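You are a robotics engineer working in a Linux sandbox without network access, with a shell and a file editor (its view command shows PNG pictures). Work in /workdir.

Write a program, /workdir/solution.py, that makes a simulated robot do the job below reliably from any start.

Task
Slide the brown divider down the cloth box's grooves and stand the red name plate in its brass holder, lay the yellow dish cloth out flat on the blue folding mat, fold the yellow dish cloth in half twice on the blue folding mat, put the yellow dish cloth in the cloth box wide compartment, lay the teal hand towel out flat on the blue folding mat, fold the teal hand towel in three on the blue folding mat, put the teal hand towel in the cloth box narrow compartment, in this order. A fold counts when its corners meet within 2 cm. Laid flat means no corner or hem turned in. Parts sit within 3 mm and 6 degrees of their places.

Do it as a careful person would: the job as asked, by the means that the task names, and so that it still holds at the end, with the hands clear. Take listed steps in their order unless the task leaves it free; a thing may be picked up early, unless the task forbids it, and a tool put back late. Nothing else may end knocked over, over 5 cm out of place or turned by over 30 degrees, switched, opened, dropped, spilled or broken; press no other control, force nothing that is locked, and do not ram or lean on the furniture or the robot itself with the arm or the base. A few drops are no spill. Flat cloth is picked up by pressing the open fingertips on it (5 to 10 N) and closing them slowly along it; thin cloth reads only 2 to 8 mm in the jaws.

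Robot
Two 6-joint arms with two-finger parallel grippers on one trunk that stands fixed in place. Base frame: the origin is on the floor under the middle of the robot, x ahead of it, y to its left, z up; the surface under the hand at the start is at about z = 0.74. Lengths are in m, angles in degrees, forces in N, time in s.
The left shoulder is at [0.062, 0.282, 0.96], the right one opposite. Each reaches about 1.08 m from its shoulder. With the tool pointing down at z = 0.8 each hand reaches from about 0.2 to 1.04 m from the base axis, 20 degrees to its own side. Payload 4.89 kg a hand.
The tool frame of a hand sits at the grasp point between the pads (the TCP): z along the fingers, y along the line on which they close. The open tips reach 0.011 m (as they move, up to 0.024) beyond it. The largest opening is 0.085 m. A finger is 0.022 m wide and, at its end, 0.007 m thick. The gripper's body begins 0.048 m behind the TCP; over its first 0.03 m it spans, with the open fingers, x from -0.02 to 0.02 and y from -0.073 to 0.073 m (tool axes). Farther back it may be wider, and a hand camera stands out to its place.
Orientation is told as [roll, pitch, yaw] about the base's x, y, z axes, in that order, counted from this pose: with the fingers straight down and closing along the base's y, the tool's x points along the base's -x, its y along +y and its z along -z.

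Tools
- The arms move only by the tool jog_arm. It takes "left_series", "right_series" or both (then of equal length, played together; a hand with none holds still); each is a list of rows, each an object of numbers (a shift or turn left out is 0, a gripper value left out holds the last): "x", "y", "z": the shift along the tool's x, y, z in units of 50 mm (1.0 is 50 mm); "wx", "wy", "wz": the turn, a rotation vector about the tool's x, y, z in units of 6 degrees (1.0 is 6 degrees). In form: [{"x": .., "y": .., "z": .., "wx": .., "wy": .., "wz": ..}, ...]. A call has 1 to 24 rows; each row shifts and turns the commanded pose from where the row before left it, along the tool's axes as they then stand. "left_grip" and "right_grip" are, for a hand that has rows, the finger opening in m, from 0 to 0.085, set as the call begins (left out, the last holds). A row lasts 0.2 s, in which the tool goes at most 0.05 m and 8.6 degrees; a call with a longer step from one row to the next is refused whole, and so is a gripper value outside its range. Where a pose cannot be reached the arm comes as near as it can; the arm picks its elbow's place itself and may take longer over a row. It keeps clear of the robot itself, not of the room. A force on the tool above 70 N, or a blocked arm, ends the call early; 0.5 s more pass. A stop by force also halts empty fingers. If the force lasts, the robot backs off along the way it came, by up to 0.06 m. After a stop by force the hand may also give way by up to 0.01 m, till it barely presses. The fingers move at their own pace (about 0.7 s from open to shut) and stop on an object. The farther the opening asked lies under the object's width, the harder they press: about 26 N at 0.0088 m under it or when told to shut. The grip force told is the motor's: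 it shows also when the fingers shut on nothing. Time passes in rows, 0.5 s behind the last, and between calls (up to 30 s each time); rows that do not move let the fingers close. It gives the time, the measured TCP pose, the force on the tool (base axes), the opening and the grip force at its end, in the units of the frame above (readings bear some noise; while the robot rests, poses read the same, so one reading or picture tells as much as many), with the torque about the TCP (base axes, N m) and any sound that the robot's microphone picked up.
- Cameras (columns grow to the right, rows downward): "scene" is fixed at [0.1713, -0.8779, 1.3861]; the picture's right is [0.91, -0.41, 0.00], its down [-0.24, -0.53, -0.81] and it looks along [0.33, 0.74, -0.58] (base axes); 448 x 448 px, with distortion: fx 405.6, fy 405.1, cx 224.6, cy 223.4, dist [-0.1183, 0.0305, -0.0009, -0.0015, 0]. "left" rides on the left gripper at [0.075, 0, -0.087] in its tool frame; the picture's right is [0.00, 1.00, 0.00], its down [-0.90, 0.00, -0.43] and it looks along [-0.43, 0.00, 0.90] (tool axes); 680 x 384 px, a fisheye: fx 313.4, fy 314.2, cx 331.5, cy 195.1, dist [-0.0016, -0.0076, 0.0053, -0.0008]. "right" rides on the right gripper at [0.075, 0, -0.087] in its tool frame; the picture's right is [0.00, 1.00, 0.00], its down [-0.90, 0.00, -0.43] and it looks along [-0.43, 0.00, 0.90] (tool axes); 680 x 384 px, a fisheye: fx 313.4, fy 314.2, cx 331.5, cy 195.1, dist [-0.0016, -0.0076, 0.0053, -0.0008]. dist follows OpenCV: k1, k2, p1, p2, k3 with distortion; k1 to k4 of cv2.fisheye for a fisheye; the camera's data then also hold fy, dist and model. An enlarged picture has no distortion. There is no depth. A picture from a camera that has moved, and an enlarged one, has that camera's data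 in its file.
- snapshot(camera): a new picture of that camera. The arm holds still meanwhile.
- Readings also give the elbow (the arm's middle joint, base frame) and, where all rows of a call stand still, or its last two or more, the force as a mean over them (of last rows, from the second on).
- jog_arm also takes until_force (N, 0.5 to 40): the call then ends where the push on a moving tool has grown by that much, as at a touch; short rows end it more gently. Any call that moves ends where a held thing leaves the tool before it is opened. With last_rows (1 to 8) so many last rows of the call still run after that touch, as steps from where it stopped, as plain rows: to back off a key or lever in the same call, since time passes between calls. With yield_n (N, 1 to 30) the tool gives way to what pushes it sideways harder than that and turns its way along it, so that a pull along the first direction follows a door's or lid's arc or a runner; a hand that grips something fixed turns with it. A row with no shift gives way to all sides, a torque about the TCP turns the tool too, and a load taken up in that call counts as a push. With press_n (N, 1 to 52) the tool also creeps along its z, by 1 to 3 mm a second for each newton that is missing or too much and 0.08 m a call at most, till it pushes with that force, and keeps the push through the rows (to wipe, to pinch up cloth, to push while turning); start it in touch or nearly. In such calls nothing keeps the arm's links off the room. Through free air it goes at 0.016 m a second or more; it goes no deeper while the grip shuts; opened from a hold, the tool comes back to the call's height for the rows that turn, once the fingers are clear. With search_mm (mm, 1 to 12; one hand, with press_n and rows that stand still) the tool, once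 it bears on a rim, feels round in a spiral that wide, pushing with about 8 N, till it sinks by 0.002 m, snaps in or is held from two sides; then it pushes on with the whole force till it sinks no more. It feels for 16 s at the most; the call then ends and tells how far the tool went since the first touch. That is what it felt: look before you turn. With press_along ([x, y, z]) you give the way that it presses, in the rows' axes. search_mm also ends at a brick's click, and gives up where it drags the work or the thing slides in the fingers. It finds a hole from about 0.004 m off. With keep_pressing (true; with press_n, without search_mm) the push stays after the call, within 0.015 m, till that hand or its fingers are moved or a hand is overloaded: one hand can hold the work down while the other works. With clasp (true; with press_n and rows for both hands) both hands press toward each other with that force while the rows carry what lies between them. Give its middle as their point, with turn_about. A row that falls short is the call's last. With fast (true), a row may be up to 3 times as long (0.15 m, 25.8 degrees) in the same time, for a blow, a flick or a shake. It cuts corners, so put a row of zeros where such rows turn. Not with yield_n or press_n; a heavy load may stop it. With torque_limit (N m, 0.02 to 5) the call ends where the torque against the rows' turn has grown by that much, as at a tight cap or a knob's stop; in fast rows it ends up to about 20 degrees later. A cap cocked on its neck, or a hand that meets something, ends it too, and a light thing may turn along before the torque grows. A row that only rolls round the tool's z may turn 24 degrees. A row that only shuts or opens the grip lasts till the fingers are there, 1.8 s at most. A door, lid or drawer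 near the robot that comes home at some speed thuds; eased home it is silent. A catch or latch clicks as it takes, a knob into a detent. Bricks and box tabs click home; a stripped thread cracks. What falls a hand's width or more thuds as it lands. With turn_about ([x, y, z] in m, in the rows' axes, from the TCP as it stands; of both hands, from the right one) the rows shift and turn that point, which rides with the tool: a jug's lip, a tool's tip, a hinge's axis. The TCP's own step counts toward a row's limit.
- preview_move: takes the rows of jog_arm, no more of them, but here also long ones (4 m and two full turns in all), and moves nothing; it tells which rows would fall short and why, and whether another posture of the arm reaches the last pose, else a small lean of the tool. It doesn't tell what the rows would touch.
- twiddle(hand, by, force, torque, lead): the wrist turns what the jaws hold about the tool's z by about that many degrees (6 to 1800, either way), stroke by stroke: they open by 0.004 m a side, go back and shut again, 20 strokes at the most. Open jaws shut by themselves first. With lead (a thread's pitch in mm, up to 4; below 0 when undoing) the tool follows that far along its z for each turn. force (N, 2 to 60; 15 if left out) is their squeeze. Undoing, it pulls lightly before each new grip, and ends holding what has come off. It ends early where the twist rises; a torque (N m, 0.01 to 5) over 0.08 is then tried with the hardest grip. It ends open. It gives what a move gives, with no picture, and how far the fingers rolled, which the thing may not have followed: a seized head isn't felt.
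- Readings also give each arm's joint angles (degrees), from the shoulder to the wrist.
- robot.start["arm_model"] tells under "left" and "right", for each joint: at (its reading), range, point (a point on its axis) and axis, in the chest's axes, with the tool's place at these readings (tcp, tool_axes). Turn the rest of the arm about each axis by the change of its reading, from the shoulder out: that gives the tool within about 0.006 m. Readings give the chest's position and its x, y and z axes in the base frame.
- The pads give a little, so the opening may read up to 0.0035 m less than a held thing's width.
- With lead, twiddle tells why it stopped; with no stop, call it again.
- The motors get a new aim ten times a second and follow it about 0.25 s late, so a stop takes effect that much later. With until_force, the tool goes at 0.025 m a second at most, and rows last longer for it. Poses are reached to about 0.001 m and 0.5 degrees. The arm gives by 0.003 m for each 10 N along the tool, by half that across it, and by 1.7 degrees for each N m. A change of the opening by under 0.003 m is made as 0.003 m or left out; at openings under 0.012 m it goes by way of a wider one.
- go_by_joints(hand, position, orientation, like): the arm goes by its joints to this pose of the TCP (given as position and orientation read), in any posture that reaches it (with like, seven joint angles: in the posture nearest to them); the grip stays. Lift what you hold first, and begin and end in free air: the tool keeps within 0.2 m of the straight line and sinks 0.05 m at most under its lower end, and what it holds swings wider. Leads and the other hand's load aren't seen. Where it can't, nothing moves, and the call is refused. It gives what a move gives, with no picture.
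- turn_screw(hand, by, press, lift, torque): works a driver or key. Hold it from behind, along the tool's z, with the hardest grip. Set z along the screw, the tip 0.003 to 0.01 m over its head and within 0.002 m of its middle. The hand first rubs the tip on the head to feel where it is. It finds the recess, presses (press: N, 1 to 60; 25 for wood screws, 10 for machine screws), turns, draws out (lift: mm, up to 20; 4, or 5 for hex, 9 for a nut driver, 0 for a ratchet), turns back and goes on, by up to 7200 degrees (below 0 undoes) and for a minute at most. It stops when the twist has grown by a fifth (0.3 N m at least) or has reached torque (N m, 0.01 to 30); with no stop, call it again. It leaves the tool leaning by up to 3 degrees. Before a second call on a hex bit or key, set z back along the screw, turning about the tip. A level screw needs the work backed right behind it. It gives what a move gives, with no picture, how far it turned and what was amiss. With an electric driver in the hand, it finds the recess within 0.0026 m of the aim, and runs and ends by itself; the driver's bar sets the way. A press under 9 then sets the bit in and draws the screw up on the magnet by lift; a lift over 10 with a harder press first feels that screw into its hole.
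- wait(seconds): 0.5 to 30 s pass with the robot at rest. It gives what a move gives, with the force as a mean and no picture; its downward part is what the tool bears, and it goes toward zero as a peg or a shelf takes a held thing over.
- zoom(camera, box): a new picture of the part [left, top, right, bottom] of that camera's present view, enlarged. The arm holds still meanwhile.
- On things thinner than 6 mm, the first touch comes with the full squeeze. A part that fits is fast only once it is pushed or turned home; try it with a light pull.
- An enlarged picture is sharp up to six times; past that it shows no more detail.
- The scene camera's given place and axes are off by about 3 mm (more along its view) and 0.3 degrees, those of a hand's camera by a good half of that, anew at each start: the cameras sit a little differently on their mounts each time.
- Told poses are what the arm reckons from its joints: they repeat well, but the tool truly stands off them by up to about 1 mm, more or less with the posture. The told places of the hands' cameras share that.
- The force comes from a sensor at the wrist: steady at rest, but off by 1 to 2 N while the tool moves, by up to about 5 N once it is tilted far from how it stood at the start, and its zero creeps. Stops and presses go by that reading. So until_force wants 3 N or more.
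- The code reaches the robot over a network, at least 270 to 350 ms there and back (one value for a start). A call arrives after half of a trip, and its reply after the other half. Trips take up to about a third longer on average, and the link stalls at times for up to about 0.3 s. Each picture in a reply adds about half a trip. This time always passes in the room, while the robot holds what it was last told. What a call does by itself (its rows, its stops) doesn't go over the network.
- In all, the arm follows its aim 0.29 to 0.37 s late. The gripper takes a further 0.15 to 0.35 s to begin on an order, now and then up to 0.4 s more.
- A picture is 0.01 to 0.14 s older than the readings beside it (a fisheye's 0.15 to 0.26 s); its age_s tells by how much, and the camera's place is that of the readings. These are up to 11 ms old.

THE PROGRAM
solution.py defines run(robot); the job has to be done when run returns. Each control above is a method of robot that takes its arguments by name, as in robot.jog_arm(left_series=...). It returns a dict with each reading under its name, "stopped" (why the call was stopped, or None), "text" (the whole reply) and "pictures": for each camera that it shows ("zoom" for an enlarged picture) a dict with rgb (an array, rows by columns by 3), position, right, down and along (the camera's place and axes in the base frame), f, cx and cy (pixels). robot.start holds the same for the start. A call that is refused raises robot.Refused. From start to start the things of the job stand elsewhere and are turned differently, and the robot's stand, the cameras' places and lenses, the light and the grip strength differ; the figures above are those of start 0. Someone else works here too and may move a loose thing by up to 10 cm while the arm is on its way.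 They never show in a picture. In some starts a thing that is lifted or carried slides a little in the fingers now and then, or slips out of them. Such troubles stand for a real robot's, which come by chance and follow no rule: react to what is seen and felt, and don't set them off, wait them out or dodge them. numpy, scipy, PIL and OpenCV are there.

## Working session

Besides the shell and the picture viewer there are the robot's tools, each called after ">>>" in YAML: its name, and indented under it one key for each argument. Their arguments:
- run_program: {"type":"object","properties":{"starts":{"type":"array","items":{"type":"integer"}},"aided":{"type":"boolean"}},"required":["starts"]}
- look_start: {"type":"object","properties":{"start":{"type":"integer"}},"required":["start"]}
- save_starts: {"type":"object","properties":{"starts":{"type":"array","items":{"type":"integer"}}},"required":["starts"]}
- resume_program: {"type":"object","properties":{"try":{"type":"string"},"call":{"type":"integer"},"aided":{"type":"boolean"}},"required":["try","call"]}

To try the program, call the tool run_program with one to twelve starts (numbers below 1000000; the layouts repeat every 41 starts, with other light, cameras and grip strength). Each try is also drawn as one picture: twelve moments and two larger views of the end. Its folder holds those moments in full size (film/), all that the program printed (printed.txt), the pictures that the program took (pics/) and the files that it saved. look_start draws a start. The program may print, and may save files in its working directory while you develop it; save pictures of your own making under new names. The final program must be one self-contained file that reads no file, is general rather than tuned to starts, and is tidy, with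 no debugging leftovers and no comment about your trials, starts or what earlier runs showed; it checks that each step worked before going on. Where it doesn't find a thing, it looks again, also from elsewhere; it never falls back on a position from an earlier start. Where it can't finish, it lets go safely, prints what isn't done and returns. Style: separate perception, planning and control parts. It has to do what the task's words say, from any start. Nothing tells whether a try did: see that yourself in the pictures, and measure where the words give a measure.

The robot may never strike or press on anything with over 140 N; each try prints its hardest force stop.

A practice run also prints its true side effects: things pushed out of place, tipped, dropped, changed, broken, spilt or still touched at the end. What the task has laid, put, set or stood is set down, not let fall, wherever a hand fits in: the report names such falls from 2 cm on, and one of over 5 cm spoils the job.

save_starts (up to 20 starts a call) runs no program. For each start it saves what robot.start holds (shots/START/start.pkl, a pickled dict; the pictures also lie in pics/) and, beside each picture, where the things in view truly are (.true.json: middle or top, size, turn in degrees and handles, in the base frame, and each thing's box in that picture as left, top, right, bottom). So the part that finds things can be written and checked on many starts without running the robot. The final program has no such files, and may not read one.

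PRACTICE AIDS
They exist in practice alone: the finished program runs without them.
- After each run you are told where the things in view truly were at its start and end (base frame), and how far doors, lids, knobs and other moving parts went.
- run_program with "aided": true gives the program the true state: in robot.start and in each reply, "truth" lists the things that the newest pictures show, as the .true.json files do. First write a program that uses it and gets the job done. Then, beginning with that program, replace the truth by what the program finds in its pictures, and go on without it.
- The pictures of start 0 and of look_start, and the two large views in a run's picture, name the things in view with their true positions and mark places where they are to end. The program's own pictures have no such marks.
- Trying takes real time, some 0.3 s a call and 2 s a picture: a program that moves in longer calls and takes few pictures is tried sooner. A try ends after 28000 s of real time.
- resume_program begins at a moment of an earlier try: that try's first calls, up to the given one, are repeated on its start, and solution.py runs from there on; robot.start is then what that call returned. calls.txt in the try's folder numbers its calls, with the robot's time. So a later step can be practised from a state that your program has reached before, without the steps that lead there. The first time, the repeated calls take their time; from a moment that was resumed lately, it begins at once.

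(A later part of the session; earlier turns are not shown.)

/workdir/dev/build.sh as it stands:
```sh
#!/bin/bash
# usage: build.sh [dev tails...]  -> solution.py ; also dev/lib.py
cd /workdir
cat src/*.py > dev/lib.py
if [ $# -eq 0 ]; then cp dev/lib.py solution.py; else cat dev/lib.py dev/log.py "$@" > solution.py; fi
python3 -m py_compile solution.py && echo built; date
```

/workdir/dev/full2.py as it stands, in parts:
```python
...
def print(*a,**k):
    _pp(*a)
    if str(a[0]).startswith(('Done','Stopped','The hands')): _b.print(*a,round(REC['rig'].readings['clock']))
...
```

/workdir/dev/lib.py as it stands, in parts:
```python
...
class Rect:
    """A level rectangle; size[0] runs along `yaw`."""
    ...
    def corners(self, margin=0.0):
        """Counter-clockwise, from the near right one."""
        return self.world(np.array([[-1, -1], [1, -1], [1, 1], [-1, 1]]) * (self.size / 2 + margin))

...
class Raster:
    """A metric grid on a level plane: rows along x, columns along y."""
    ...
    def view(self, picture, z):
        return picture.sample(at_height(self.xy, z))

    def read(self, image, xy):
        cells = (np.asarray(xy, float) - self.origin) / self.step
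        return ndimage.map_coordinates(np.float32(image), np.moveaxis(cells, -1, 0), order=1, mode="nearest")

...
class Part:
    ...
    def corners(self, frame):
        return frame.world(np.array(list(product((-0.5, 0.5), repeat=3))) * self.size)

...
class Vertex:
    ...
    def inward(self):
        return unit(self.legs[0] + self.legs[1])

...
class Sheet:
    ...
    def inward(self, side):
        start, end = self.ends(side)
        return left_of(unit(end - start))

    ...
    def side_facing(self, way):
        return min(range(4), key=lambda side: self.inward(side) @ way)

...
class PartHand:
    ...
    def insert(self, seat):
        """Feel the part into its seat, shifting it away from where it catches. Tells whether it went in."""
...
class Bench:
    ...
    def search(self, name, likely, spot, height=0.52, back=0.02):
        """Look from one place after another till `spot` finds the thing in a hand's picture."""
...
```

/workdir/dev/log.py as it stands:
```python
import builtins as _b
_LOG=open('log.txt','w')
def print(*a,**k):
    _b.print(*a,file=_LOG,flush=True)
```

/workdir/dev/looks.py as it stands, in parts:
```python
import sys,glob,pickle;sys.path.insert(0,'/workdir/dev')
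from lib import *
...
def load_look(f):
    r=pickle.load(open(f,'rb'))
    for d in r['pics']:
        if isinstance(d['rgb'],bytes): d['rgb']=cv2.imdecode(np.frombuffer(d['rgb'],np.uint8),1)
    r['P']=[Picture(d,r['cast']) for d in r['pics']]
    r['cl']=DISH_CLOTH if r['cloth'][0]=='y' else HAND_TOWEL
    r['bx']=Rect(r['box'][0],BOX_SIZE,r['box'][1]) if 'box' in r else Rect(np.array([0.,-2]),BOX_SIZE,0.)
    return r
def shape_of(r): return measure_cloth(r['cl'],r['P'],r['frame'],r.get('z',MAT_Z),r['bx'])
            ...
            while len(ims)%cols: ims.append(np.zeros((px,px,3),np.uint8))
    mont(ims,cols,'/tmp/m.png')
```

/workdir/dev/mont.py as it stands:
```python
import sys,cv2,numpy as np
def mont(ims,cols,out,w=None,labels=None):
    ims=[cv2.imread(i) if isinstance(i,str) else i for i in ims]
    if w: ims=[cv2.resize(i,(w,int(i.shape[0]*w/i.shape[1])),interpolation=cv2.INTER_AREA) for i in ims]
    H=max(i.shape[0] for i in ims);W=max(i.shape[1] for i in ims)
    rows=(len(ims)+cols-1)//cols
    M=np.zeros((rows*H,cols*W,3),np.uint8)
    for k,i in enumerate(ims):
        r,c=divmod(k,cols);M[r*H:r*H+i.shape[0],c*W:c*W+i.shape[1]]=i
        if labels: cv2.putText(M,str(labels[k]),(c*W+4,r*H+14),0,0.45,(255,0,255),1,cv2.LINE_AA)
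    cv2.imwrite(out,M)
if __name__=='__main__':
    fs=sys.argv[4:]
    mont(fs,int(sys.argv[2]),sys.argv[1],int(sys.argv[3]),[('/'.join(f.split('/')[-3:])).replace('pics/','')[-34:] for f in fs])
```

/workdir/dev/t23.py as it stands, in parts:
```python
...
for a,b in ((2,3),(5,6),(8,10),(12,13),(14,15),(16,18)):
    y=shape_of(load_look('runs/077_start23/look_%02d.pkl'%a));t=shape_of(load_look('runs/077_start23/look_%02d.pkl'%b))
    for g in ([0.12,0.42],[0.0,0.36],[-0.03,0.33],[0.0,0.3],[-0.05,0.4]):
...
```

View /workdir/runs/080_start108/film.png

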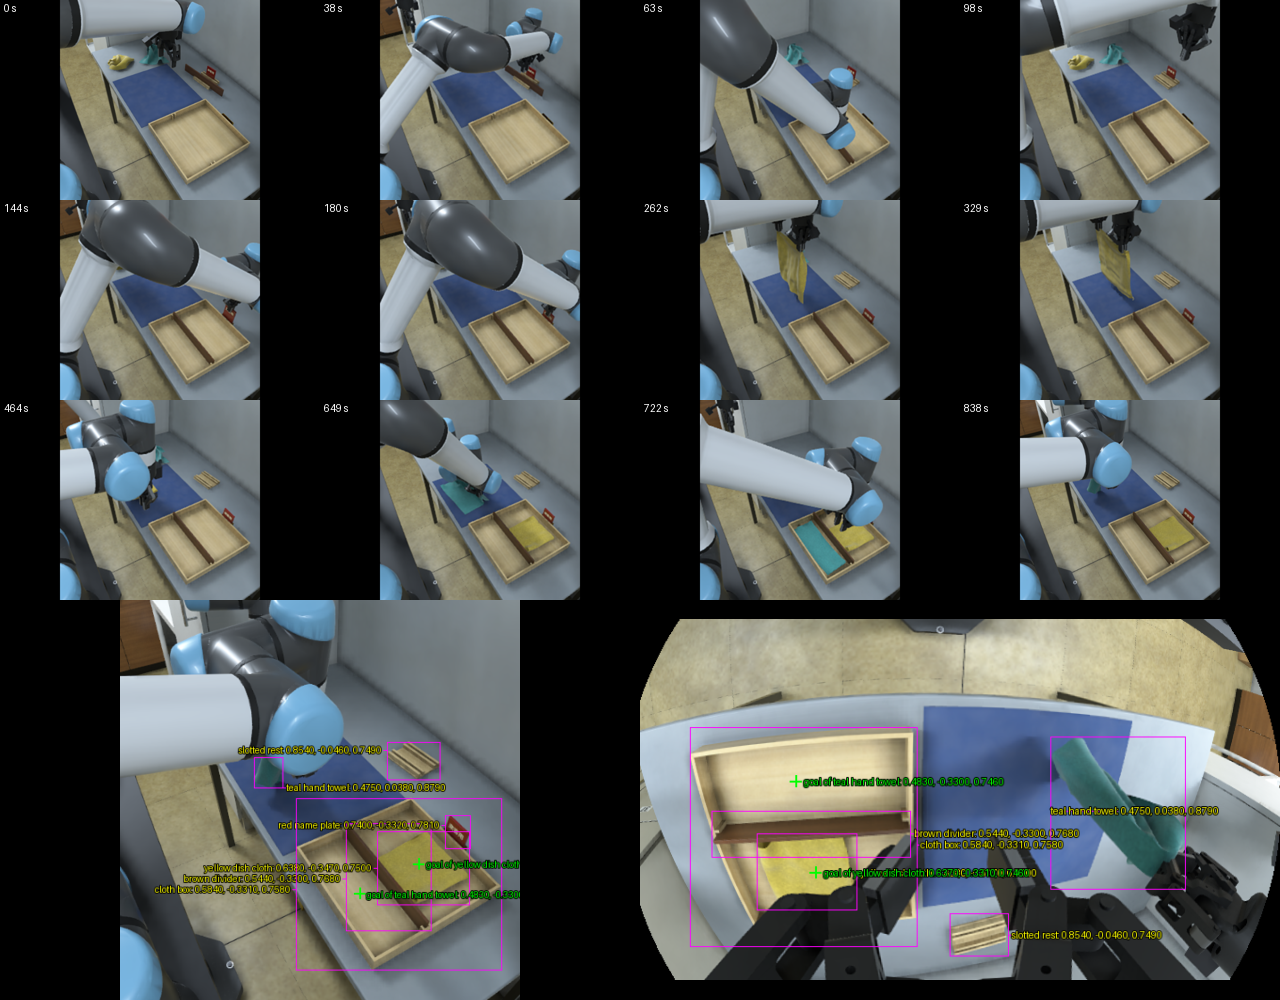

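View /workdir/runs/080_start107/film.png

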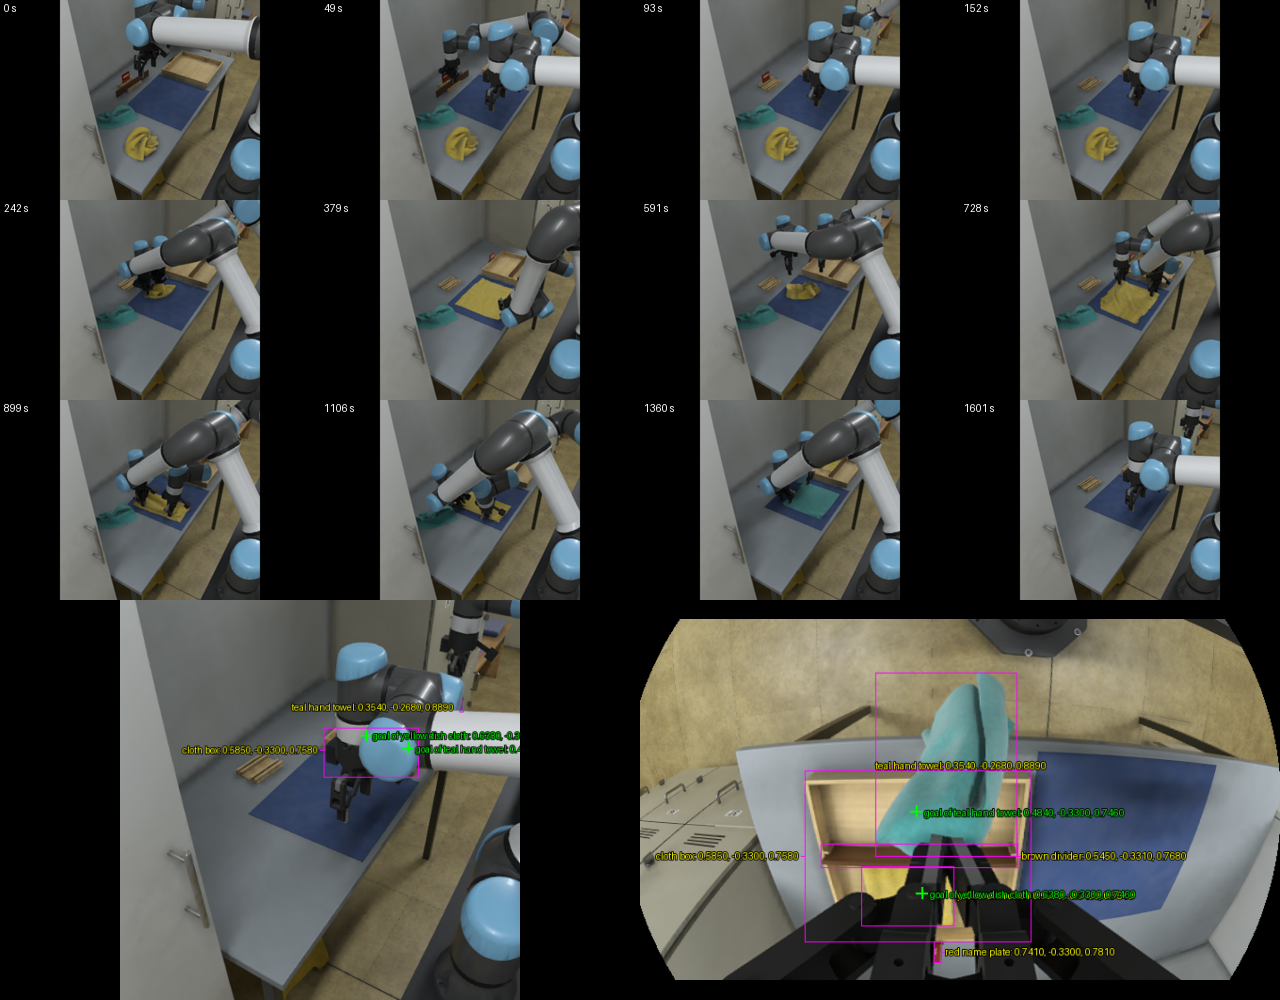

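```bash
cd /workdir; for s in 107 108; do n=$(grep -n "NOTE FIX" runs/080_start$s/log.txt | tail -1 | cut -d: -f1); sed -n "$((n-2)),$((n+16))p" runs/080_start$s/log.txt | cut -c1-520; echo ....; tail -5 runs/080_start$s/log.txt | cut -c1-520; echo; done
```

```text
RISE [-1, 9, 13, 10] peak [3, 15, 22, 15] gap [79, 245, 22]
LOOK 22 t call 678 area 0.353 len [ 93. 244.  83. 245.] cd [2. 3. 3. 6.] sd [2. 2. 2. 3.] None
NOTE FIX
  #679 jog 6 rows real 3.1 clock 1491.5 {'left_grip': 0.0, 'right_grip': 0.0} ('l', [0.3717, 0.3181, 1.001], 0.0, [0.1, 0.5], [-1.1, -0.2, -1.1], 0.0, 19.9, -0.02) ('r', [0.4653, -0.4127, 0.7558], -1.6, [0.1, 0.3], [0.0, -0.2, 0.8], 0.0, 18.5, 0.01)  
  #680 jog 5 rows real 2.2 clock 1493.6 {'press_n': 3.5} ('r', [0.4657, -0.4127, 0.7517], -1.6, [0.0, 0.3], [-0.3, 0.1, 0.5], 0.0, 18.4, -0.03)  
  #681 jog 3 rows real 1.3 clock 1495.2 {'press_n': 3.5} ('r', [0.4656, -0.4125, 0.7486], -1.6, [0.0, 0.3], [0.2, -0.4, 0.8], 0.0, 18.8, 0.05)  
  #682 jog 3 rows real 1.3 clock 1496.9 {'press_n': 3.5} ('r', [0.4655, -0.4128, 0.7475], -1.6, [0.0, 0.3], [-0.1, -0.1, 1.0], 0.0, 18.2, 0.01)  
  #683 jog 3 rows real 1.7 clock 1498.6 {'press_n': 3.5} ('r', [0.4654, -0.4129, 0.7467], -1.6, [0.0, 0.3], [-0.3, -0.2, 1.0], 0.0, 18.3, 0.04)  
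  #684 jog 5 rows real 3.9 clock 1499.8 {'press_n': 3.5} ('r', [0.4659, -0.4134, 0.7493], -1.6, [-0.2, 1.2], [-3.5, 3.8, 15.2], 0.0, 0.0, -0.69) stopped in row 2 (right hand): the force on the tool passed its limit at 70 N (the readings are from after the stop); the commanded pose is now the measured one ['stops so far: 1, the hardest at 70 N']
  #685 jog 3 rows real 14.6 clock 1501.5 {} ('r', [0.4471, -0.4124, 0.7769], -1.9, [-0.3, 0.9], [-0.3, -0.2, 0.6], 0.0, 0.1, -0.81)  ['stops so far: 1, the hardest at 70 N']
  #686 jog 9 rows real 17.6 clock 1505.3 {} ('l', [0.3714, 0.3181, 1.0], 0.1, [0.4, 0.0], [-0.8, -0.4, -0.7], 0.0, 20.3, 0.04) ('r', [0.5258, -0.3426, 1.1412], 1.1, [7.7, -0.2], [-0.1, 0.3, 0.5], 0.0, 0.0, -0.87)  ['stops so far: 1, the hardest at 70 N']
  #687 jog 1 rows real 3.3 clock 1506.6 {} ('l', [0.3708, 0.3176, 1.0], -0.0, [-0.3, 0.1], [-0.8, -0.1, -0.8], 0.0, 20.7, 0.01) ('r', [0.5218, -0.3308, 1.1394], 0.3, [8.8, -0.2], [0.5, 0.3, 0.4], 0.0, 0.0, -0.78)  ['stops so far: 1, the hardest at 70 N']
  #689 jog 5 rows real 9.1 clock 1510.3 {} ('l', [0.3707, 0.3183, 1.0002], 0.0, [-0.1, -0.3], [-0.6, 0.0, -1.3], 0.0, 20.5, -0.02) ('r', [0.7151, -0.3444, 1.0249], -0.0, [10.8, -0.3], [0.3, 0.1, 0.6], 0.0, 0.1, -0.6)  ['stops so far: 1, the hardest at 70 N']
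  #691 jog 2 rows real 6.5 clock 1513.3 {} ('l', [0.3708, 0.3181, 1.0001], 0.0, [0.1, 0.4], [-0.8, -0.1, -1.1], 0.0, 20.2, 0.01) ('r', [0.7009, -0.4217, 1.0324], -0.6, [8.1, -0.1], [0.5, 0.0, 0.5], 0.0, 0.1, -0.65)  ['stops so far: 1, the hardest at 70 N']
  #693 jog 2 rows real 4.3 clock 1515.5 {} ('l', [0.3711, 0.318, 1.0001], 0.0, [-0.1, -0.3], [-0.7, 0.2, -0.8], 0.0, 20.0, -0.04) ('r', [0.6621, -0.3504, 1.045], -1.3, [1.5, 0.5], [0.0, -0.4, 0.7], 0.0, 0.0, -0.62)  ['stops so far: 1, the hardest at 70 N']
  #695 jog 9 rows real 10.1 clock 1520.0 {} ('l', [0.6574, 0.1001, 1.1385], 0.0, [8.9, 0.1], [-1.3, -0.1, -1.0], 0.0, 19.6, 0.0) ('r', [0.3713, -0.2831, 0.9988], -0.5, [0.3, -0.0], [0.2, 0.2, 0.3], 0.0, 0.1, -0.74)  ['stops so far: 1, the hardest at 70 N']
  #697 jog 9 rows real 8.0 clock 1523.6 {} ('l', [0.3711, 0.3176, 0.9995], -0.0, [-0.4, 0.2], [-0.8, -0.3, -1.4], 0.0, 20.6, 0.05) ('r', [0.46, -0.3277, 0.8947], 2.1, [8.9, -0.2], [0.1, 0.6, 1.3], 0.0, 0.0, -0.58)  ['stops so far: 1, the hardest at 70 N']
  #699 jog 2 rows real 4.6 clock 1525.9 {} ('l', [0.3707, 0.3187, 1.0006], -0.0, [0.5, -0.2], [-0.8, -0.5, -1.2], 0.0, 19.8, 0.07) ('r', [0.4464, -0.3876, 0.8959], -0.2, [7.7, -0.0], [0.1, 0.1, 0.7], 0.0, 0.0, -0.49)  ['stops so far: 1, the hardest at 70 N']
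  #701 jog 2 rows real 4.1 clock 1528.0 {} ('l', [0.3715, 0.3174, 0.9994], 0.0, [-0.2, -0.0], [-0.8, -0.2, -1.1], 0.0, 20.2, 0.02) ('r', [0.4258, -0.3387, 0.9078], -1.2, [1.4, 0.2], [0.0, -0.2, 0.5], 0.0, 0.1, -0.51)  ['stops so far: 1, the hardest at 70 N']
....
Stopped: the teal hand towel is not to be seen. Not done: folding and stowing the teal hand towel
  #740 jog 10 rows real 19.1 clock 1590.2 {} ('l', [0.3717, 0.3191, 1.0], -0.2, [0.1, -0.0], [-0.7, 0.1, -0.8], 0.0, 20.1, -0.04) ('r', [0.5073, -0.0394, 0.7618], 0.1, [0.3, 0.1], [-0.1, 0.1, 1.0], 0.002, 3.7, -0.01)  ['stops so far: 1, the hardest at 70 N']
  #741 jog 1 rows real 38.2 clock 1596.2 {'right_grip': 0.03} ('r', [0.5074, -0.0397, 0.7619], 0.1, [0.1, 0.3], [-0.2, 0.2, 1.4], 0.0064, 0.1, -0.14)  ['stops so far: 1, the hardest at 70 N']
  #742 jog 2 rows real 9.1 clock 1597.8 {} ('l', [0.3717, 0.3191, 1.0001], -0.2, [0.1, -0.0], [-0.9, -0.1, -0.8], 0.0, 19.7, -0.01) ('r', [0.5072, -0.0402, 0.8505], 0.1, [-0.0, 0.3], [-0.3, -0.3, 0.5], 0.0064, 0.1, -0.13)  ['stops so far: 1, the hardest at 70 N']
  #743 jog 7 rows real 27.0 clock 1601.0 {'left_grip': 0.085, 'right_grip': 0.085} ('l', [0.371, 0.3177, 1.001], -0.2, [0.2, 0.2], [-0.9, -0.1, -1.0], 0.0848, 0.0, 0.01) ('r', [0.3711, -0.2819, 0.9982], 0.1, [-0.3, -0.5], [1.0, -0.8, 0.3], 0.0104, 0.1, 0.11)  ['stops so far: 1, the hardest at 70 N']

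RISE [2, 9, 4, 0] peak [7, 15, 9, 5] gap [66, 250, 20]
LOOK 10 t call 368 area 0.368 len [ 89. 243.  92. 247.] cd [ 5.  1. -1.  5.] sd [1. 1. 2. 3.] None
NOTE FIX
  #369 jog 16 rows real 6.1 clock 729.3 {'left_grip': 0.0, 'right_grip': 0.0} ('l', [0.4671, -0.2367, 0.7567], 1.6, [-0.4, -0.2], [-0.5, -0.2, 0.0], 0.0, 36.0, 0.02) ('r', [0.4695, -0.4132, 0.7567], 1.6, [-0.2, -0.2], [0.2, -1.1, 0.1], 0.0, 36.1, 0.16)  
  #370 jog 5 rows real 2.8 clock 731.3 {'press_n': 3.5} ('l', [0.4669, -0.2369, 0.7506], 1.6, [-0.4, -0.1], [-0.4, -0.5, 0.1], 0.0, 36.3, 0.06) ('r', [0.4698, -0.4132, 0.7507], 1.6, [-0.3, -0.2], [0.1, -1.8, -0.3], 0.0, 36.0, 0.25)  
  #371 jog 3 rows real 2.0 clock 732.9 {'press_n': 3.5} ('l', [0.4672, -0.2369, 0.7466], 1.6, [-0.4, -0.1], [-0.7, 0.2, 0.0], 0.0, 35.9, -0.02) ('r', [0.4699, -0.4133, 0.7473], 1.6, [-0.3, -0.2], [0.1, -0.9, -0.1], 0.0, 36.2, 0.15)  
  #372 jog 3 rows real 2.9 clock 734.5 {'press_n': 3.5} ('l', [0.467, -0.2367, 0.7462], 1.6, [-0.3, -0.1], [-1.1, 0.8, 4.3], 0.0, 34.7, 0.04) ('r', [0.4702, -0.4132, 0.7457], 1.6, [-0.3, -0.2], [0.3, -1.2, 2.5], 0.0, 34.7, 0.14)  
  #373 jog 5 rows real 8.9 clock 735.8 {'press_n': 3.5} ('l', [0.4677, -0.2383, 0.7495], 1.7, [-0.2, -0.4], [-1.7, -3.2, 2.1], 0.0, 35.7, 0.1) ('r', [0.4694, -0.413, 0.7476], 1.5, [-0.1, 0.2], [-2.9, 3.4, 10.4], 0.0, 36.0, -0.18) stopped in row 2 (left hand): the force on the tool passed its limit at 70 N (the readings are from after the stop); the commanded pose is now the measured one ['stops so far: 1, the hardest at 70 N']
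  #374 jog 4 rows real 12.5 clock 737.6 {} ('l', [0.447, -0.2376, 0.7777], 1.6, [-0.0, 0.2], [-0.2, -6.3, -0.8], 0.0, 35.9, 0.11) ('r', [0.4537, -0.4128, 0.7777], 1.4, [-0.4, -0.6], [0.2, 5.7, -0.1], 0.0, 40.3, 0.29)  ['stops so far: 1, the hardest at 70 N']
  #375 jog 15 rows real 12.1 clock 739.5 {} ('l', [0.437, -0.1929, 0.8782], 2.3, [-0.8, 3.7], [2.0, -20.6, -0.2], 0.0, 35.9, 0.33) ('r', [0.4578, -0.3762, 0.8843], 0.7, [1.3, -3.7], [-1.6, 17.0, 0.0], 0.0, 36.9, 0.49) stopped in row 6 (right hand): the force on the tool passed its limit at 83 N (the readings are from after the stop); the commanded pose is now the measured one ['stops so far: 2, the hardest at 83 N']
  #377 jog 12 rows real 9.4 clock 741.8 {} ('l', [0.4322, -0.1485, 0.8974], 2.7, [-1.3, 5.5], [4.4, -19.3, -1.3], 0.0, 35.8, -0.16) ('r', [0.4643, -0.3287, 0.8861], 1.0, [3.2, -6.6], [-2.7, 18.8, 2.1], 0.0, 35.8, 0.52) stopped in row 4 (right hand): the force on the tool passed its limit at 108 N (the readings are from after the stop); the commanded pose is now the measured one ['stops so far: 3, the hardest at 108 N']
  #379 jog 11 rows real 10.8 clock 743.7 {} ('l', [0.4289, -0.1232, 0.9096], 2.8, [-2.0, 7.5], [3.7, -19.1, -2.9], 0.0, 35.8, 0.26) ('r', [0.4654, -0.3008, 0.8888], 1.4, [4.1, -9.1], [-4.3, 17.2, 2.8], 0.0, 36.0, 0.56) stopped in row 3 (right hand): the force on the tool passed its limit at 82 N (the readings are from after the stop); the commanded pose is now the measured one ['stops so far: 4, the hardest at 108 N']
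  #381 jog 10 rows real 10.2 clock 745.8 {} ('l', [0.4228, -0.0727, 0.9236], 2.4, [-2.4, 8.8], [13.3, -58.7, -10.8], 0.0, 36.9, -0.09) ('r', [0.4623, -0.2574, 0.8955], 1.4, [5.0, -13.2], [-13.5, 59.2, 12.2], 0.0, 35.4, 1.32) stopped in row 3 (right hand): the force on the tool passed its limit at 112 N (the readings are from after the stop); the commanded pose is now the measured one ['stops so far: 5, the hardest at 112 N']
  #383 jog 8 rows real 13.2 clock 748.3 {} ('l', [0.4824, -0.0639, 0.9759], 1.0, [1.0, 8.2], [-12.5, -58.8, -13.9], 0.0, 36.5, -0.18) ('r', [0.4465, -0.2457, 0.9377], 0.4, [0.7, -12.5], [13.4, 58.5, 15.8], 0.0, 36.3, 1.23) stopped in row 4 (right hand): the force on the tool passed its limit at 104 N (the readings are from after the stop); the commanded pose is now the measured one ['stops so far: 6, the hardest at 112 N']
  #385 jog 9 rows real 7.9 clock 750.3 {} ('l', [0.4533, -0.0483, 0.9635], 1.3, [-0.5, 10.7], [1.9, -22.5, -4.7], 0.0, 44.7, -0.34) ('r', [0.4673, -0.2274, 0.932], 0.9, [3.4, -14.2], [-1.7, 19.8, 4.4], 0.0, 36.5, 0.45) stopped in row 3 (left hand): the force on the tool passed its limit at 88 N (the readings are from after the stop); the commanded pose is now the measured one ['stops so far: 7, the hardest at 112 N']
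  #387 jog 9 rows real 7.7 clock 752.3 {} ('l', [0.4472, -0.0332, 0.9652], 1.0, [-1.3, 12.2], [3.5, -20.5, -7.2], 0.0031, 42.9, -0.01) ('r', [0.4762, -0.2129, 0.9386], 1.1, [4.3, -16.3], [-3.0, 18.9, 3.5], 0.0, 35.8, 0.5) stopped in row 3 (left hand): the force on the tool passed its limit at 104 N (the readings are from after the stop); the commanded pose is now the measured one ['stops so far: 8, the hardest at 112 N']
  #389 jog 8 rows real 7.2 clock 754.2 {} ('l', [0.4414, -0.0166, 0.9711], 0.6, [-2.8, 14.6], [5.1, -21.7, -3.7], 0.0047, 42.9, -0.15) ('r', [0.4806, -0.1942, 0.9455], 1.4, [4.7, -18.2], [-4.9, 19.8, 3.9], 0.0, 35.8, 0.78) stopped in row 3 (left hand): the force on the tool passed its limit at 94 N (the readings are from after the stop); the commanded pose is now the measured one ['stops so far: 9, the hardest at 112 N']
  #391 jog 8 rows real 8.8 clock 756.5 {} ('l', [0.4384, 0.0044, 0.9772], 1.0, [-3.6, 15.6], [6.9, -20.6, -2.0], 0.0059, 42.5, -0.06) ('r', [0.4919, -0.1712, 0.9673], 1.8, [6.8, -20.1], [-6.5, 17.3, 1.6], 0.0, 36.1, 0.69) stopped in row 3 (left hand): the force on the tool passed its limit at 114 N (the readings are from after the stop); the commanded pose is now the measured one ['stops so far: 10, the hardest at 114 N']
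  #393 jog 5 rows real 9.0 clock 758.5 {} ('l', [0.4665, 0.0131, 0.9864], 0.4, [-1.1, 16.5], [0.1, -17.6, -1.1], 0.0059, 41.9, -0.07) ('r', [0.4677, -0.17, 0.9792], 1.5, [4.4, -20.1], [0.2, 15.7, 1.0], 0.0, 36.6, 0.49) stopped in row 3 (left hand): the force on the tool passed its limit at 80 N (the readings are from after the stop); the commanded pose is now the measured one ['stops so far: 11, the hardest at 114 N']
....
  #461 jog 4 rows real 6.7 clock 831.1 {} ('l', [0.5189, -0.0071, 0.9832], -6.3, [9.5, 16.5], [-8.7, -14.6, 5.0], 0.0009, 44.4, 0.12) ('r', [0.4412, -0.1686, 1.0186], 2.6, [-0.7, -18.1], [10.0, 14.1, -3.3], 0.0, 36.6, 0.31) stopped in row 3 (left hand): the force on the tool passed its limit at 81 N (the readings are from after the stop); the commanded pose is now the measured one ['stops so far: 45, the hardest at 118 N']
Stopped: the teal hand towel is not to be seen. Not done: folding and stowing the teal hand towel
  #463 jog 5 rows real 10.8 clock 833.1 {} ('l', [0.5042, -0.0309, 0.9509], -8.8, [8.9, 14.9], [-9.1, -16.1, 6.5], 0.0009, 45.1, 0.01) ('r', [0.4263, -0.1871, 1.008], 1.9, [-1.8, -15.1], [9.4, 13.9, -6.1], 0.0, 36.2, 0.26) stopped in row 3 (left hand): the force on the tool passed its limit at 84 N (the readings are from after the stop); the commanded pose is now the measured one ['stops so far: 46, the hardest at 118 N']
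  #464 jog 1 rows real 16.4 clock 836.5 {'left_grip': 0.03} ('l', [0.499, -0.0381, 0.9543], -9.6, [9.3, 15.6], [-2.0, -5.3, 1.7], 0.0307, 0.0, -0.01)  ['stops so far: 46, the hardest at 118 N']
  #465 jog 9 rows real 8.8 clock 837.9 {'left_grip': 0.085, 'right_grip': 0.085} ('l', [0.479, 0.0211, 0.9626], -6.9, [7.1, 14.0], [-0.1, -3.3, 0.2], 0.062, 0.0, 0.35) ('r', [0.4158, -0.1957, 1.0066], 2.3, [-1.4, -14.0], [1.5, -1.0, -0.5], 0.0453, 0.5, 0.12) stopped in row 3 (right hand): the force on the tool passed its limit at 92 N (the readings are from after the stop); the commanded pose is now the measured one ['stops so far: 47, the hardest at 118 N']
```

```bash
cd /workdir && cat > dev/st.py <<'EOF'
import sys,re,ast
for p in sys.argv[1:]:
    L=open(p+'/log.txt').read().split('\n');cl='';ln=''
    for i,l in enumerate(L):
        if l.startswith('LOOK'): cl=l.split()[2];ln=re.search(r'len (\[.*?\])',l)[1]
        if l.startswith('NOTE FIX'):
            o={}
            for m in L[i+1:i+12]:
                if m.startswith(('NOTE','LOOK','RISE')): break
                if 'press_n' not in m: continue
                for h,t,y,f in re.findall(r"\('(\w)', (\[.*?\]), ([-\d.]+), \[.*?\], (\[.*?\])",m):
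                    o.setdefault(h,['y%s'%y]).append('%.1f:%.0f%s'%(1000*(ast.literal_eval(t)[2]-(0.746 if cl=='t' and ast.literal_eval(t)[1]<-0.2 and '24' in ln and min(map(float,ln[1:-1].split()))<120 else 0.742)),ast.literal_eval(f)[2],'!' if 'stopped in' in m else ''))
            nx=next((re.search(r'len (\[.*?\])',m)[1] for m in L[i:] if m.startswith('LOOK')),'')
            print(p[5:],cl,ln,'->',nx,' | '.join(h+' '+' '.join(v) for h,v in o.items()))
EOF
python3 dev/st.py runs/080* runs/079* runs/07[5-8]* | sort -k2,2 | cut -c1-230
```

```text
075_start33 t [ 79. 243.  92. 238.] -> [ 78. 244.  76. 241.] r y3.5 4.1:0 2.5:4 2.7:4
075_start36 t [ 90. 244.  89. 247.] -> [ 78. 245.  76. 251.] l y-1.5 4.6:-0 2.6:4 3.0:4 | r y-1.1 5.0:0 2.9:4 3.3:4
075_start38 t [ 88. 239.  92. 246.] -> [ 76. 241.  78. 249.] l y2.3 8.1:1 7.1:2 5.3:2 3.8:2 3.6:4 | r y2.1 5.1:1 3.0:4 3.0:4 3.0:3 3.0:4
075_start40 t [ 93. 246.  90. 248.] -> [ 77. 245.  76. 247.] l y0.5 3.3:2 2.9:4 2.8:4 | r y0.6 3.9:0 2.3:4 2.6:5
080_start102 t [ 91. 244.  74. 248.] -> [ 75. 247.  76. 248.] r y-1.6 3.5:-0 2.5:5 2.9:4
080_start103 t [ 89. 243.  92. 250.] -> [ 77. 244.  77. 251.] l y-0.7 2.6:4 2.7:3 2.5:4 | r y-0.7 5.1:0 2.9:4 3.2:3
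080_start104 t [ 93. 245.  88. 249.] -> [ 77. 246.  74. 251.] l y-4.0 4.3:1 2.9:5 3.0:4 3.1:3 3.1:3 | r y-4.0 7.1:1 6.0:1 3.2:1 2.7:2 2.8:3
080_start104 t [233. 248. 234. 249.] -> [239. 243. 241. 248.] l y-24.4 1.7:1 1.5:4 1.6:2
080_start104 t [233. 248. 234. 249.] -> [239. 243. 241. 248.] r y-5.9 3.9:0 1.4:2 1.0:5
080_start104 t [239. 243. 241. 248.] -> [241. 243. 239. 249.] r y-13.0 8.7:1 6.0:1 4.3:1 2.1:1 1.4:2
080_start106 t [ 92. 244.  75. 246.] -> [ 77. 243.  77. 247.] r y-1.4 6.6:1 5.9:1 5.0:1 3.9:2 2.8:3
080_start106 t [ 93. 245.  82. 245.] -> [ 92. 244.  75. 246.] l y-2.1 9.1:1 6.9:1 5.9:1 3.9:1 3.2:3 | r y-1.8 9.0:2 8.0:2 6.9:2 6.0:2 4.5:1
080_start107 t [ 93. 244.  83. 245.] ->  r y-1.6 5.7:0 2.6:1 1.5:1 0.7:1 3.3:15!
080_start108 t [ 89. 243.  92. 247.] -> [150. 321. 115. 243.] l y1.6 4.6:0 0.6:0 0.2:4 3.5:2! | r y1.6 4.7:-0 1.3:-0 -0.3:2 1.6:10!
080_start109 t [ 83. 243.  94. 250.] -> [ 83. 246.  78. 248.] r y4.1 3.2:-0 2.3:6 2.7:3
080_start110 t [ 93. 247.  92. 249.] -> [ 77. 246.  77. 247.] l y0.4 2.9:4 2.9:4 2.9:4 3.4:4 | r y0.1 5.3:0 2.9:2 2.7:3 3.1:3
076_start19 y [288. 274. 282. 273.] -> [283. 269. 284. 282.] l y-86.7 3.5:0 1.6:1 1.5:1 1.4:4 1.5:4
076_start19 y [288. 274. 282. 273.] -> [283. 269. 284. 282.] r y72.3 3.4:-0 1.2:5 1.3:4
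076_start19 y [288. 276. 281. 263.] -> [288. 274. 282. 273.] l y-80.7 3.9:-0 1.5:5 1.6:3
076_start19 y [288. 276. 281. 263.] -> [288. 274. 282. 273.] r y85.2 2.0:0 1.0:4 1.2:4
076_start36 y [286. 284. 279. 286.] -> [283. 280. 280. 284.] l y9.8 1.5:2 1.3:5 1.4:4
077_start36 y [254. 285. 278. 287.] -> [256. 283. 273. 287.] l y-10.2 3.0:0 1.3:5 1.3:3
077_start36 y [254. 285. 278. 287.] -> [256. 283. 273. 287.] r y-16.6 5.1:0 1.9:1 1.6:4 1.7:5
077_start36 y [256. 283. 273. 287.] -> [253. 282. 280. 286.] l y-12.9 6.8:0 2.7:0 1.3:5 1.5:2
077_start36 y [256. 283. 273. 287.] -> [253. 282. 280. 286.] r y-19.8 4.2:0 1.7:3 1.6:4
077_start48 y [260. 290. 283. 280.] -> [287. 289. 273. 282.] r y9.4 5.3:0 2.6:1 0.8:31 1.1:4
077_start6 y [281. 282. 254. 286.] -> [272. 282. 253. 287.] l y13.0 3.7:0 1.0:1 1.2:1 0.7:4 0.9:3
077_start6 y [296. 283. 248. 285.] -> [281. 282. 254. 286.] l y3.1 4.0:-0 1.1:2 1.1:2 0.6:2
077_start6 y [296. 283. 248. 285.] -> [281. 282. 254. 286.] r y2.0 4.1:0 1.2:1 1.1:1 1.0:3
079_start2 y [263. 280. 282. 289.] -> [261. 280. 278. 289.] r y-1.8 2.2:-0 0.7:6 0.7:2
079_start2 y [270. 286. 269. 287.] -> [263. 280. 282. 289.] l y-2.8 1.4:1 1.3:4 1.2:5
079_start2 y [270. 286. 269. 287.] -> [263. 280. 282. 289.] r y2.2 3.0:-0 0.7:4 0.7:4
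079_start2 y [289. 278. 263. 282.] -> [283. 283. 259. 282.] l y-1.8 3.5:0 1.2:4 1.4:3
079_start2 y [289. 278. 263. 282.] -> [283. 283. 259. 282.] r y45.9 2.9:0 0.9:4 0.6:4
079_start2 y [291. 275. 261. 284.] -> [289. 278. 263. 282.] l y13.3 7.4:4 3.3:1
079_start20 y [274. 288. 272. 282.] -> [283. 288. 279. 282.] l y4.5 4.3:0 1.1:1 1.0:3 0.9:4
079_start20 y [274. 288. 272. 282.] -> [283. 288. 279. 282.] r y12.9 3.8:0 1.5:4 1.4:3
079_start20 y [291. 288. 255. 287.] -> [274. 288. 272. 282.] l y-3.0 3.7:0 1.2:2 1.1:3 1.0:3
079_start20 y [291. 288. 255. 287.] -> [274. 288. 272. 282.] r y3.7 5.0:-0 1.8:2 1.7:3 1.5:6
079_start35 y [270. 287. 271. 285.] -> [265. 284. 270. 282.] l y2.7 7.6:1 5.5:1 2.2:1 1.5:3
079_start35 y [270. 287. 271. 285.] -> [265. 284. 270. 282.] r y-0.9 4.2:1 2.0:1 1.4:5 1.6:3
080_start101 y [261. 285. 294. 291.] -> [269. 284. 290. 291.] l y-7.6 8.0:1 6.2:1 4.4:2 3.3:2 1.8:1
080_start101 y [261. 285. 294. 291.] -> [269. 284. 290. 291.] r y5.5 1.5:0 1.2:4 1.2:14
080_start102 y [298. 276. 251. 287.] -> [288. 285. 283. 281.] l y14.5 3.3:-0 0.5:4 0.6:4
080_start102 y [298. 276. 251. 287.] -> [288. 285. 283. 281.] l y4.5 4.3:-0 1.1:2 1.0:5 1.2:3
080_start106 y [277. 289. 292. 267.] -> [281. 283. 286. 278.] l y3.5 4.2:1 3.2:1 1.7:3 1.3:18
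080_start106 y [277. 289. 292. 267.] -> [281. 283. 286. 278.] r y74.8 2.8:0 0.9:6 1.1:4
080_start107 y [277. 272. 292. 286.] -> [282. 283. 283. 280.] l y-34.0 6.5:1 4.4:1 1.5:2 1.5:4
080_start107 y [277. 272. 292. 286.] -> [282. 283. 283. 280.] r y-60.8 7.9:0 3.9:1 1.6:2 1.4:4 1.3:4
080_start109 y [275. 286. 282. 288.] -> [275. 283. 280. 287.] r y-5.8 2.6:-0 0.9:6 1.1:4
080_start109 y [282. 287. 266. 290.] -> [275. 286. 282. 288.] l y-15.0 2.7:0 0.7:6 1.1:4
080_start109 y [282. 287. 266. 290.] -> [275. 286. 282. 288.] l y15.8 2.9:-1 0.9:9 1.1:4
080_start109 y [284. 264. 288. 286.] -> [284. 266. 284. 286.] l y-83.1 2.4:-0 1.1:5 0.9:3
080_start109 y [284. 266. 284. 286.] -> [283. 261. 283. 284.] l y-85.9 2.6:0 0.9:6 1.1:3
080_start110 y [286. 277. 284. 281.] -> [286. 286. 282. 276.] r y89.1 4.0:0 1.4:1 1.2:3 1.2:3
080_start111 y [280. 282. 266. 288.] -> [277. 287. 260. 288.] l y-1.2 6.5:1 4.5:1 2.8:1 1.4:2 1.3:4
080_start111 y [281. 285. 270. 288.] -> [280. 282. 266. 288.] l y-2.9 6.5:1 4.9:1 3.0:1 1.7:1 1.3:3
```

```bash
cd /workdir && cat > dev/st2.py <<'EOF'
import sys,re,ast
sys.path.insert(0,'/workdir/dev')
from looks import *
ims=[]
for p in sys.argv[1:]:
    L=open(p+'/log.txt').read().split('\n')
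    for i,l in enumerate(L):
        if l.startswith('LOOK'): n=int(l.split()[1]);cl=l.split()[2];ar=float(l.split()[6])
        if l.startswith('NOTE FIX') and cl=='t' and ar<.5:
            m=next(m for m in L[i:] if 'press_n' in m)
            r=load_look(p+'/look_%02d.pkl'%n);sh=shape_of(r);s=sh.sheet;o=[]
            c=sh.centre;ra=Raster([c-[.06,.135],c+[.06,.135]],0.0005);im=ra.view(r['P'][0],0.752);im=np.ascontiguousarray(np.clip(im*(230/np.percentile(im,99)),0,255).astype(np.uint8)[:,:,::-1])
            for h,t,y in re.findall(r"\('(\w)', (\[.*?\]), ([-\d.]+)",m):
                t=np.array(ast.literal_eval(t))[:2]
                d=[(t-s.corners[k])@s.inward(k) for k in range(4)]
                o.append('%s near %.1f end %.1f'%(h,1000*d[s.side_facing([-1,0])],1000*min(d[s.side_facing([0,1])],d[s.side_facing([0,-1])])))
                cv2.polylines(im,[np.int32(((Rect(t,np.array([.022,.014]),float(y)).corners()-ra.origin)/ra.step)[:,::-1])],True,(0,0,255),1)
            cv2.putText(im,p[5:],(3,14),0,.5,(0,0,0),1);ims.append(cv2.resize(im,(540,240)))
            print(p[5:],*o)
while len(ims)%3: ims.append(ims[0]*0)
mont(ims,3,'/tmp/m.png')
EOF
dev/build.sh >/dev/null; python3 dev/st2.py runs/080* runs/075_start{33,36,38,40}
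```

```text
080_start102 r near 29.9 end 31.8
080_start103 l near 30.9 end 33.0 r near 30.9 end 34.0
080_start104 l near 30.3 end 34.9 r near 33.7 end 35.0
080_start106 l near 24.5 end 36.2 r near 32.8 end 34.7
080_start106 r near 30.4 end 34.3
080_start107 r near 32.5 end 34.1
080_start108 l near 33.0 end 35.2 r near 31.1 end 34.4
080_start109 r near 33.6 end 33.2
080_start110 l near 34.1 end 33.9 r near 32.4 end 33.9
075_start33 r near 30.6 end 35.0
075_start36 l near 28.4 end 35.6 r near 31.1 end 35.1
075_start38 l near 30.1 end 34.6 r near 31.7 end 33.4
075_start40 l near 32.9 end 32.6 r near 33.3 end 34.7
```

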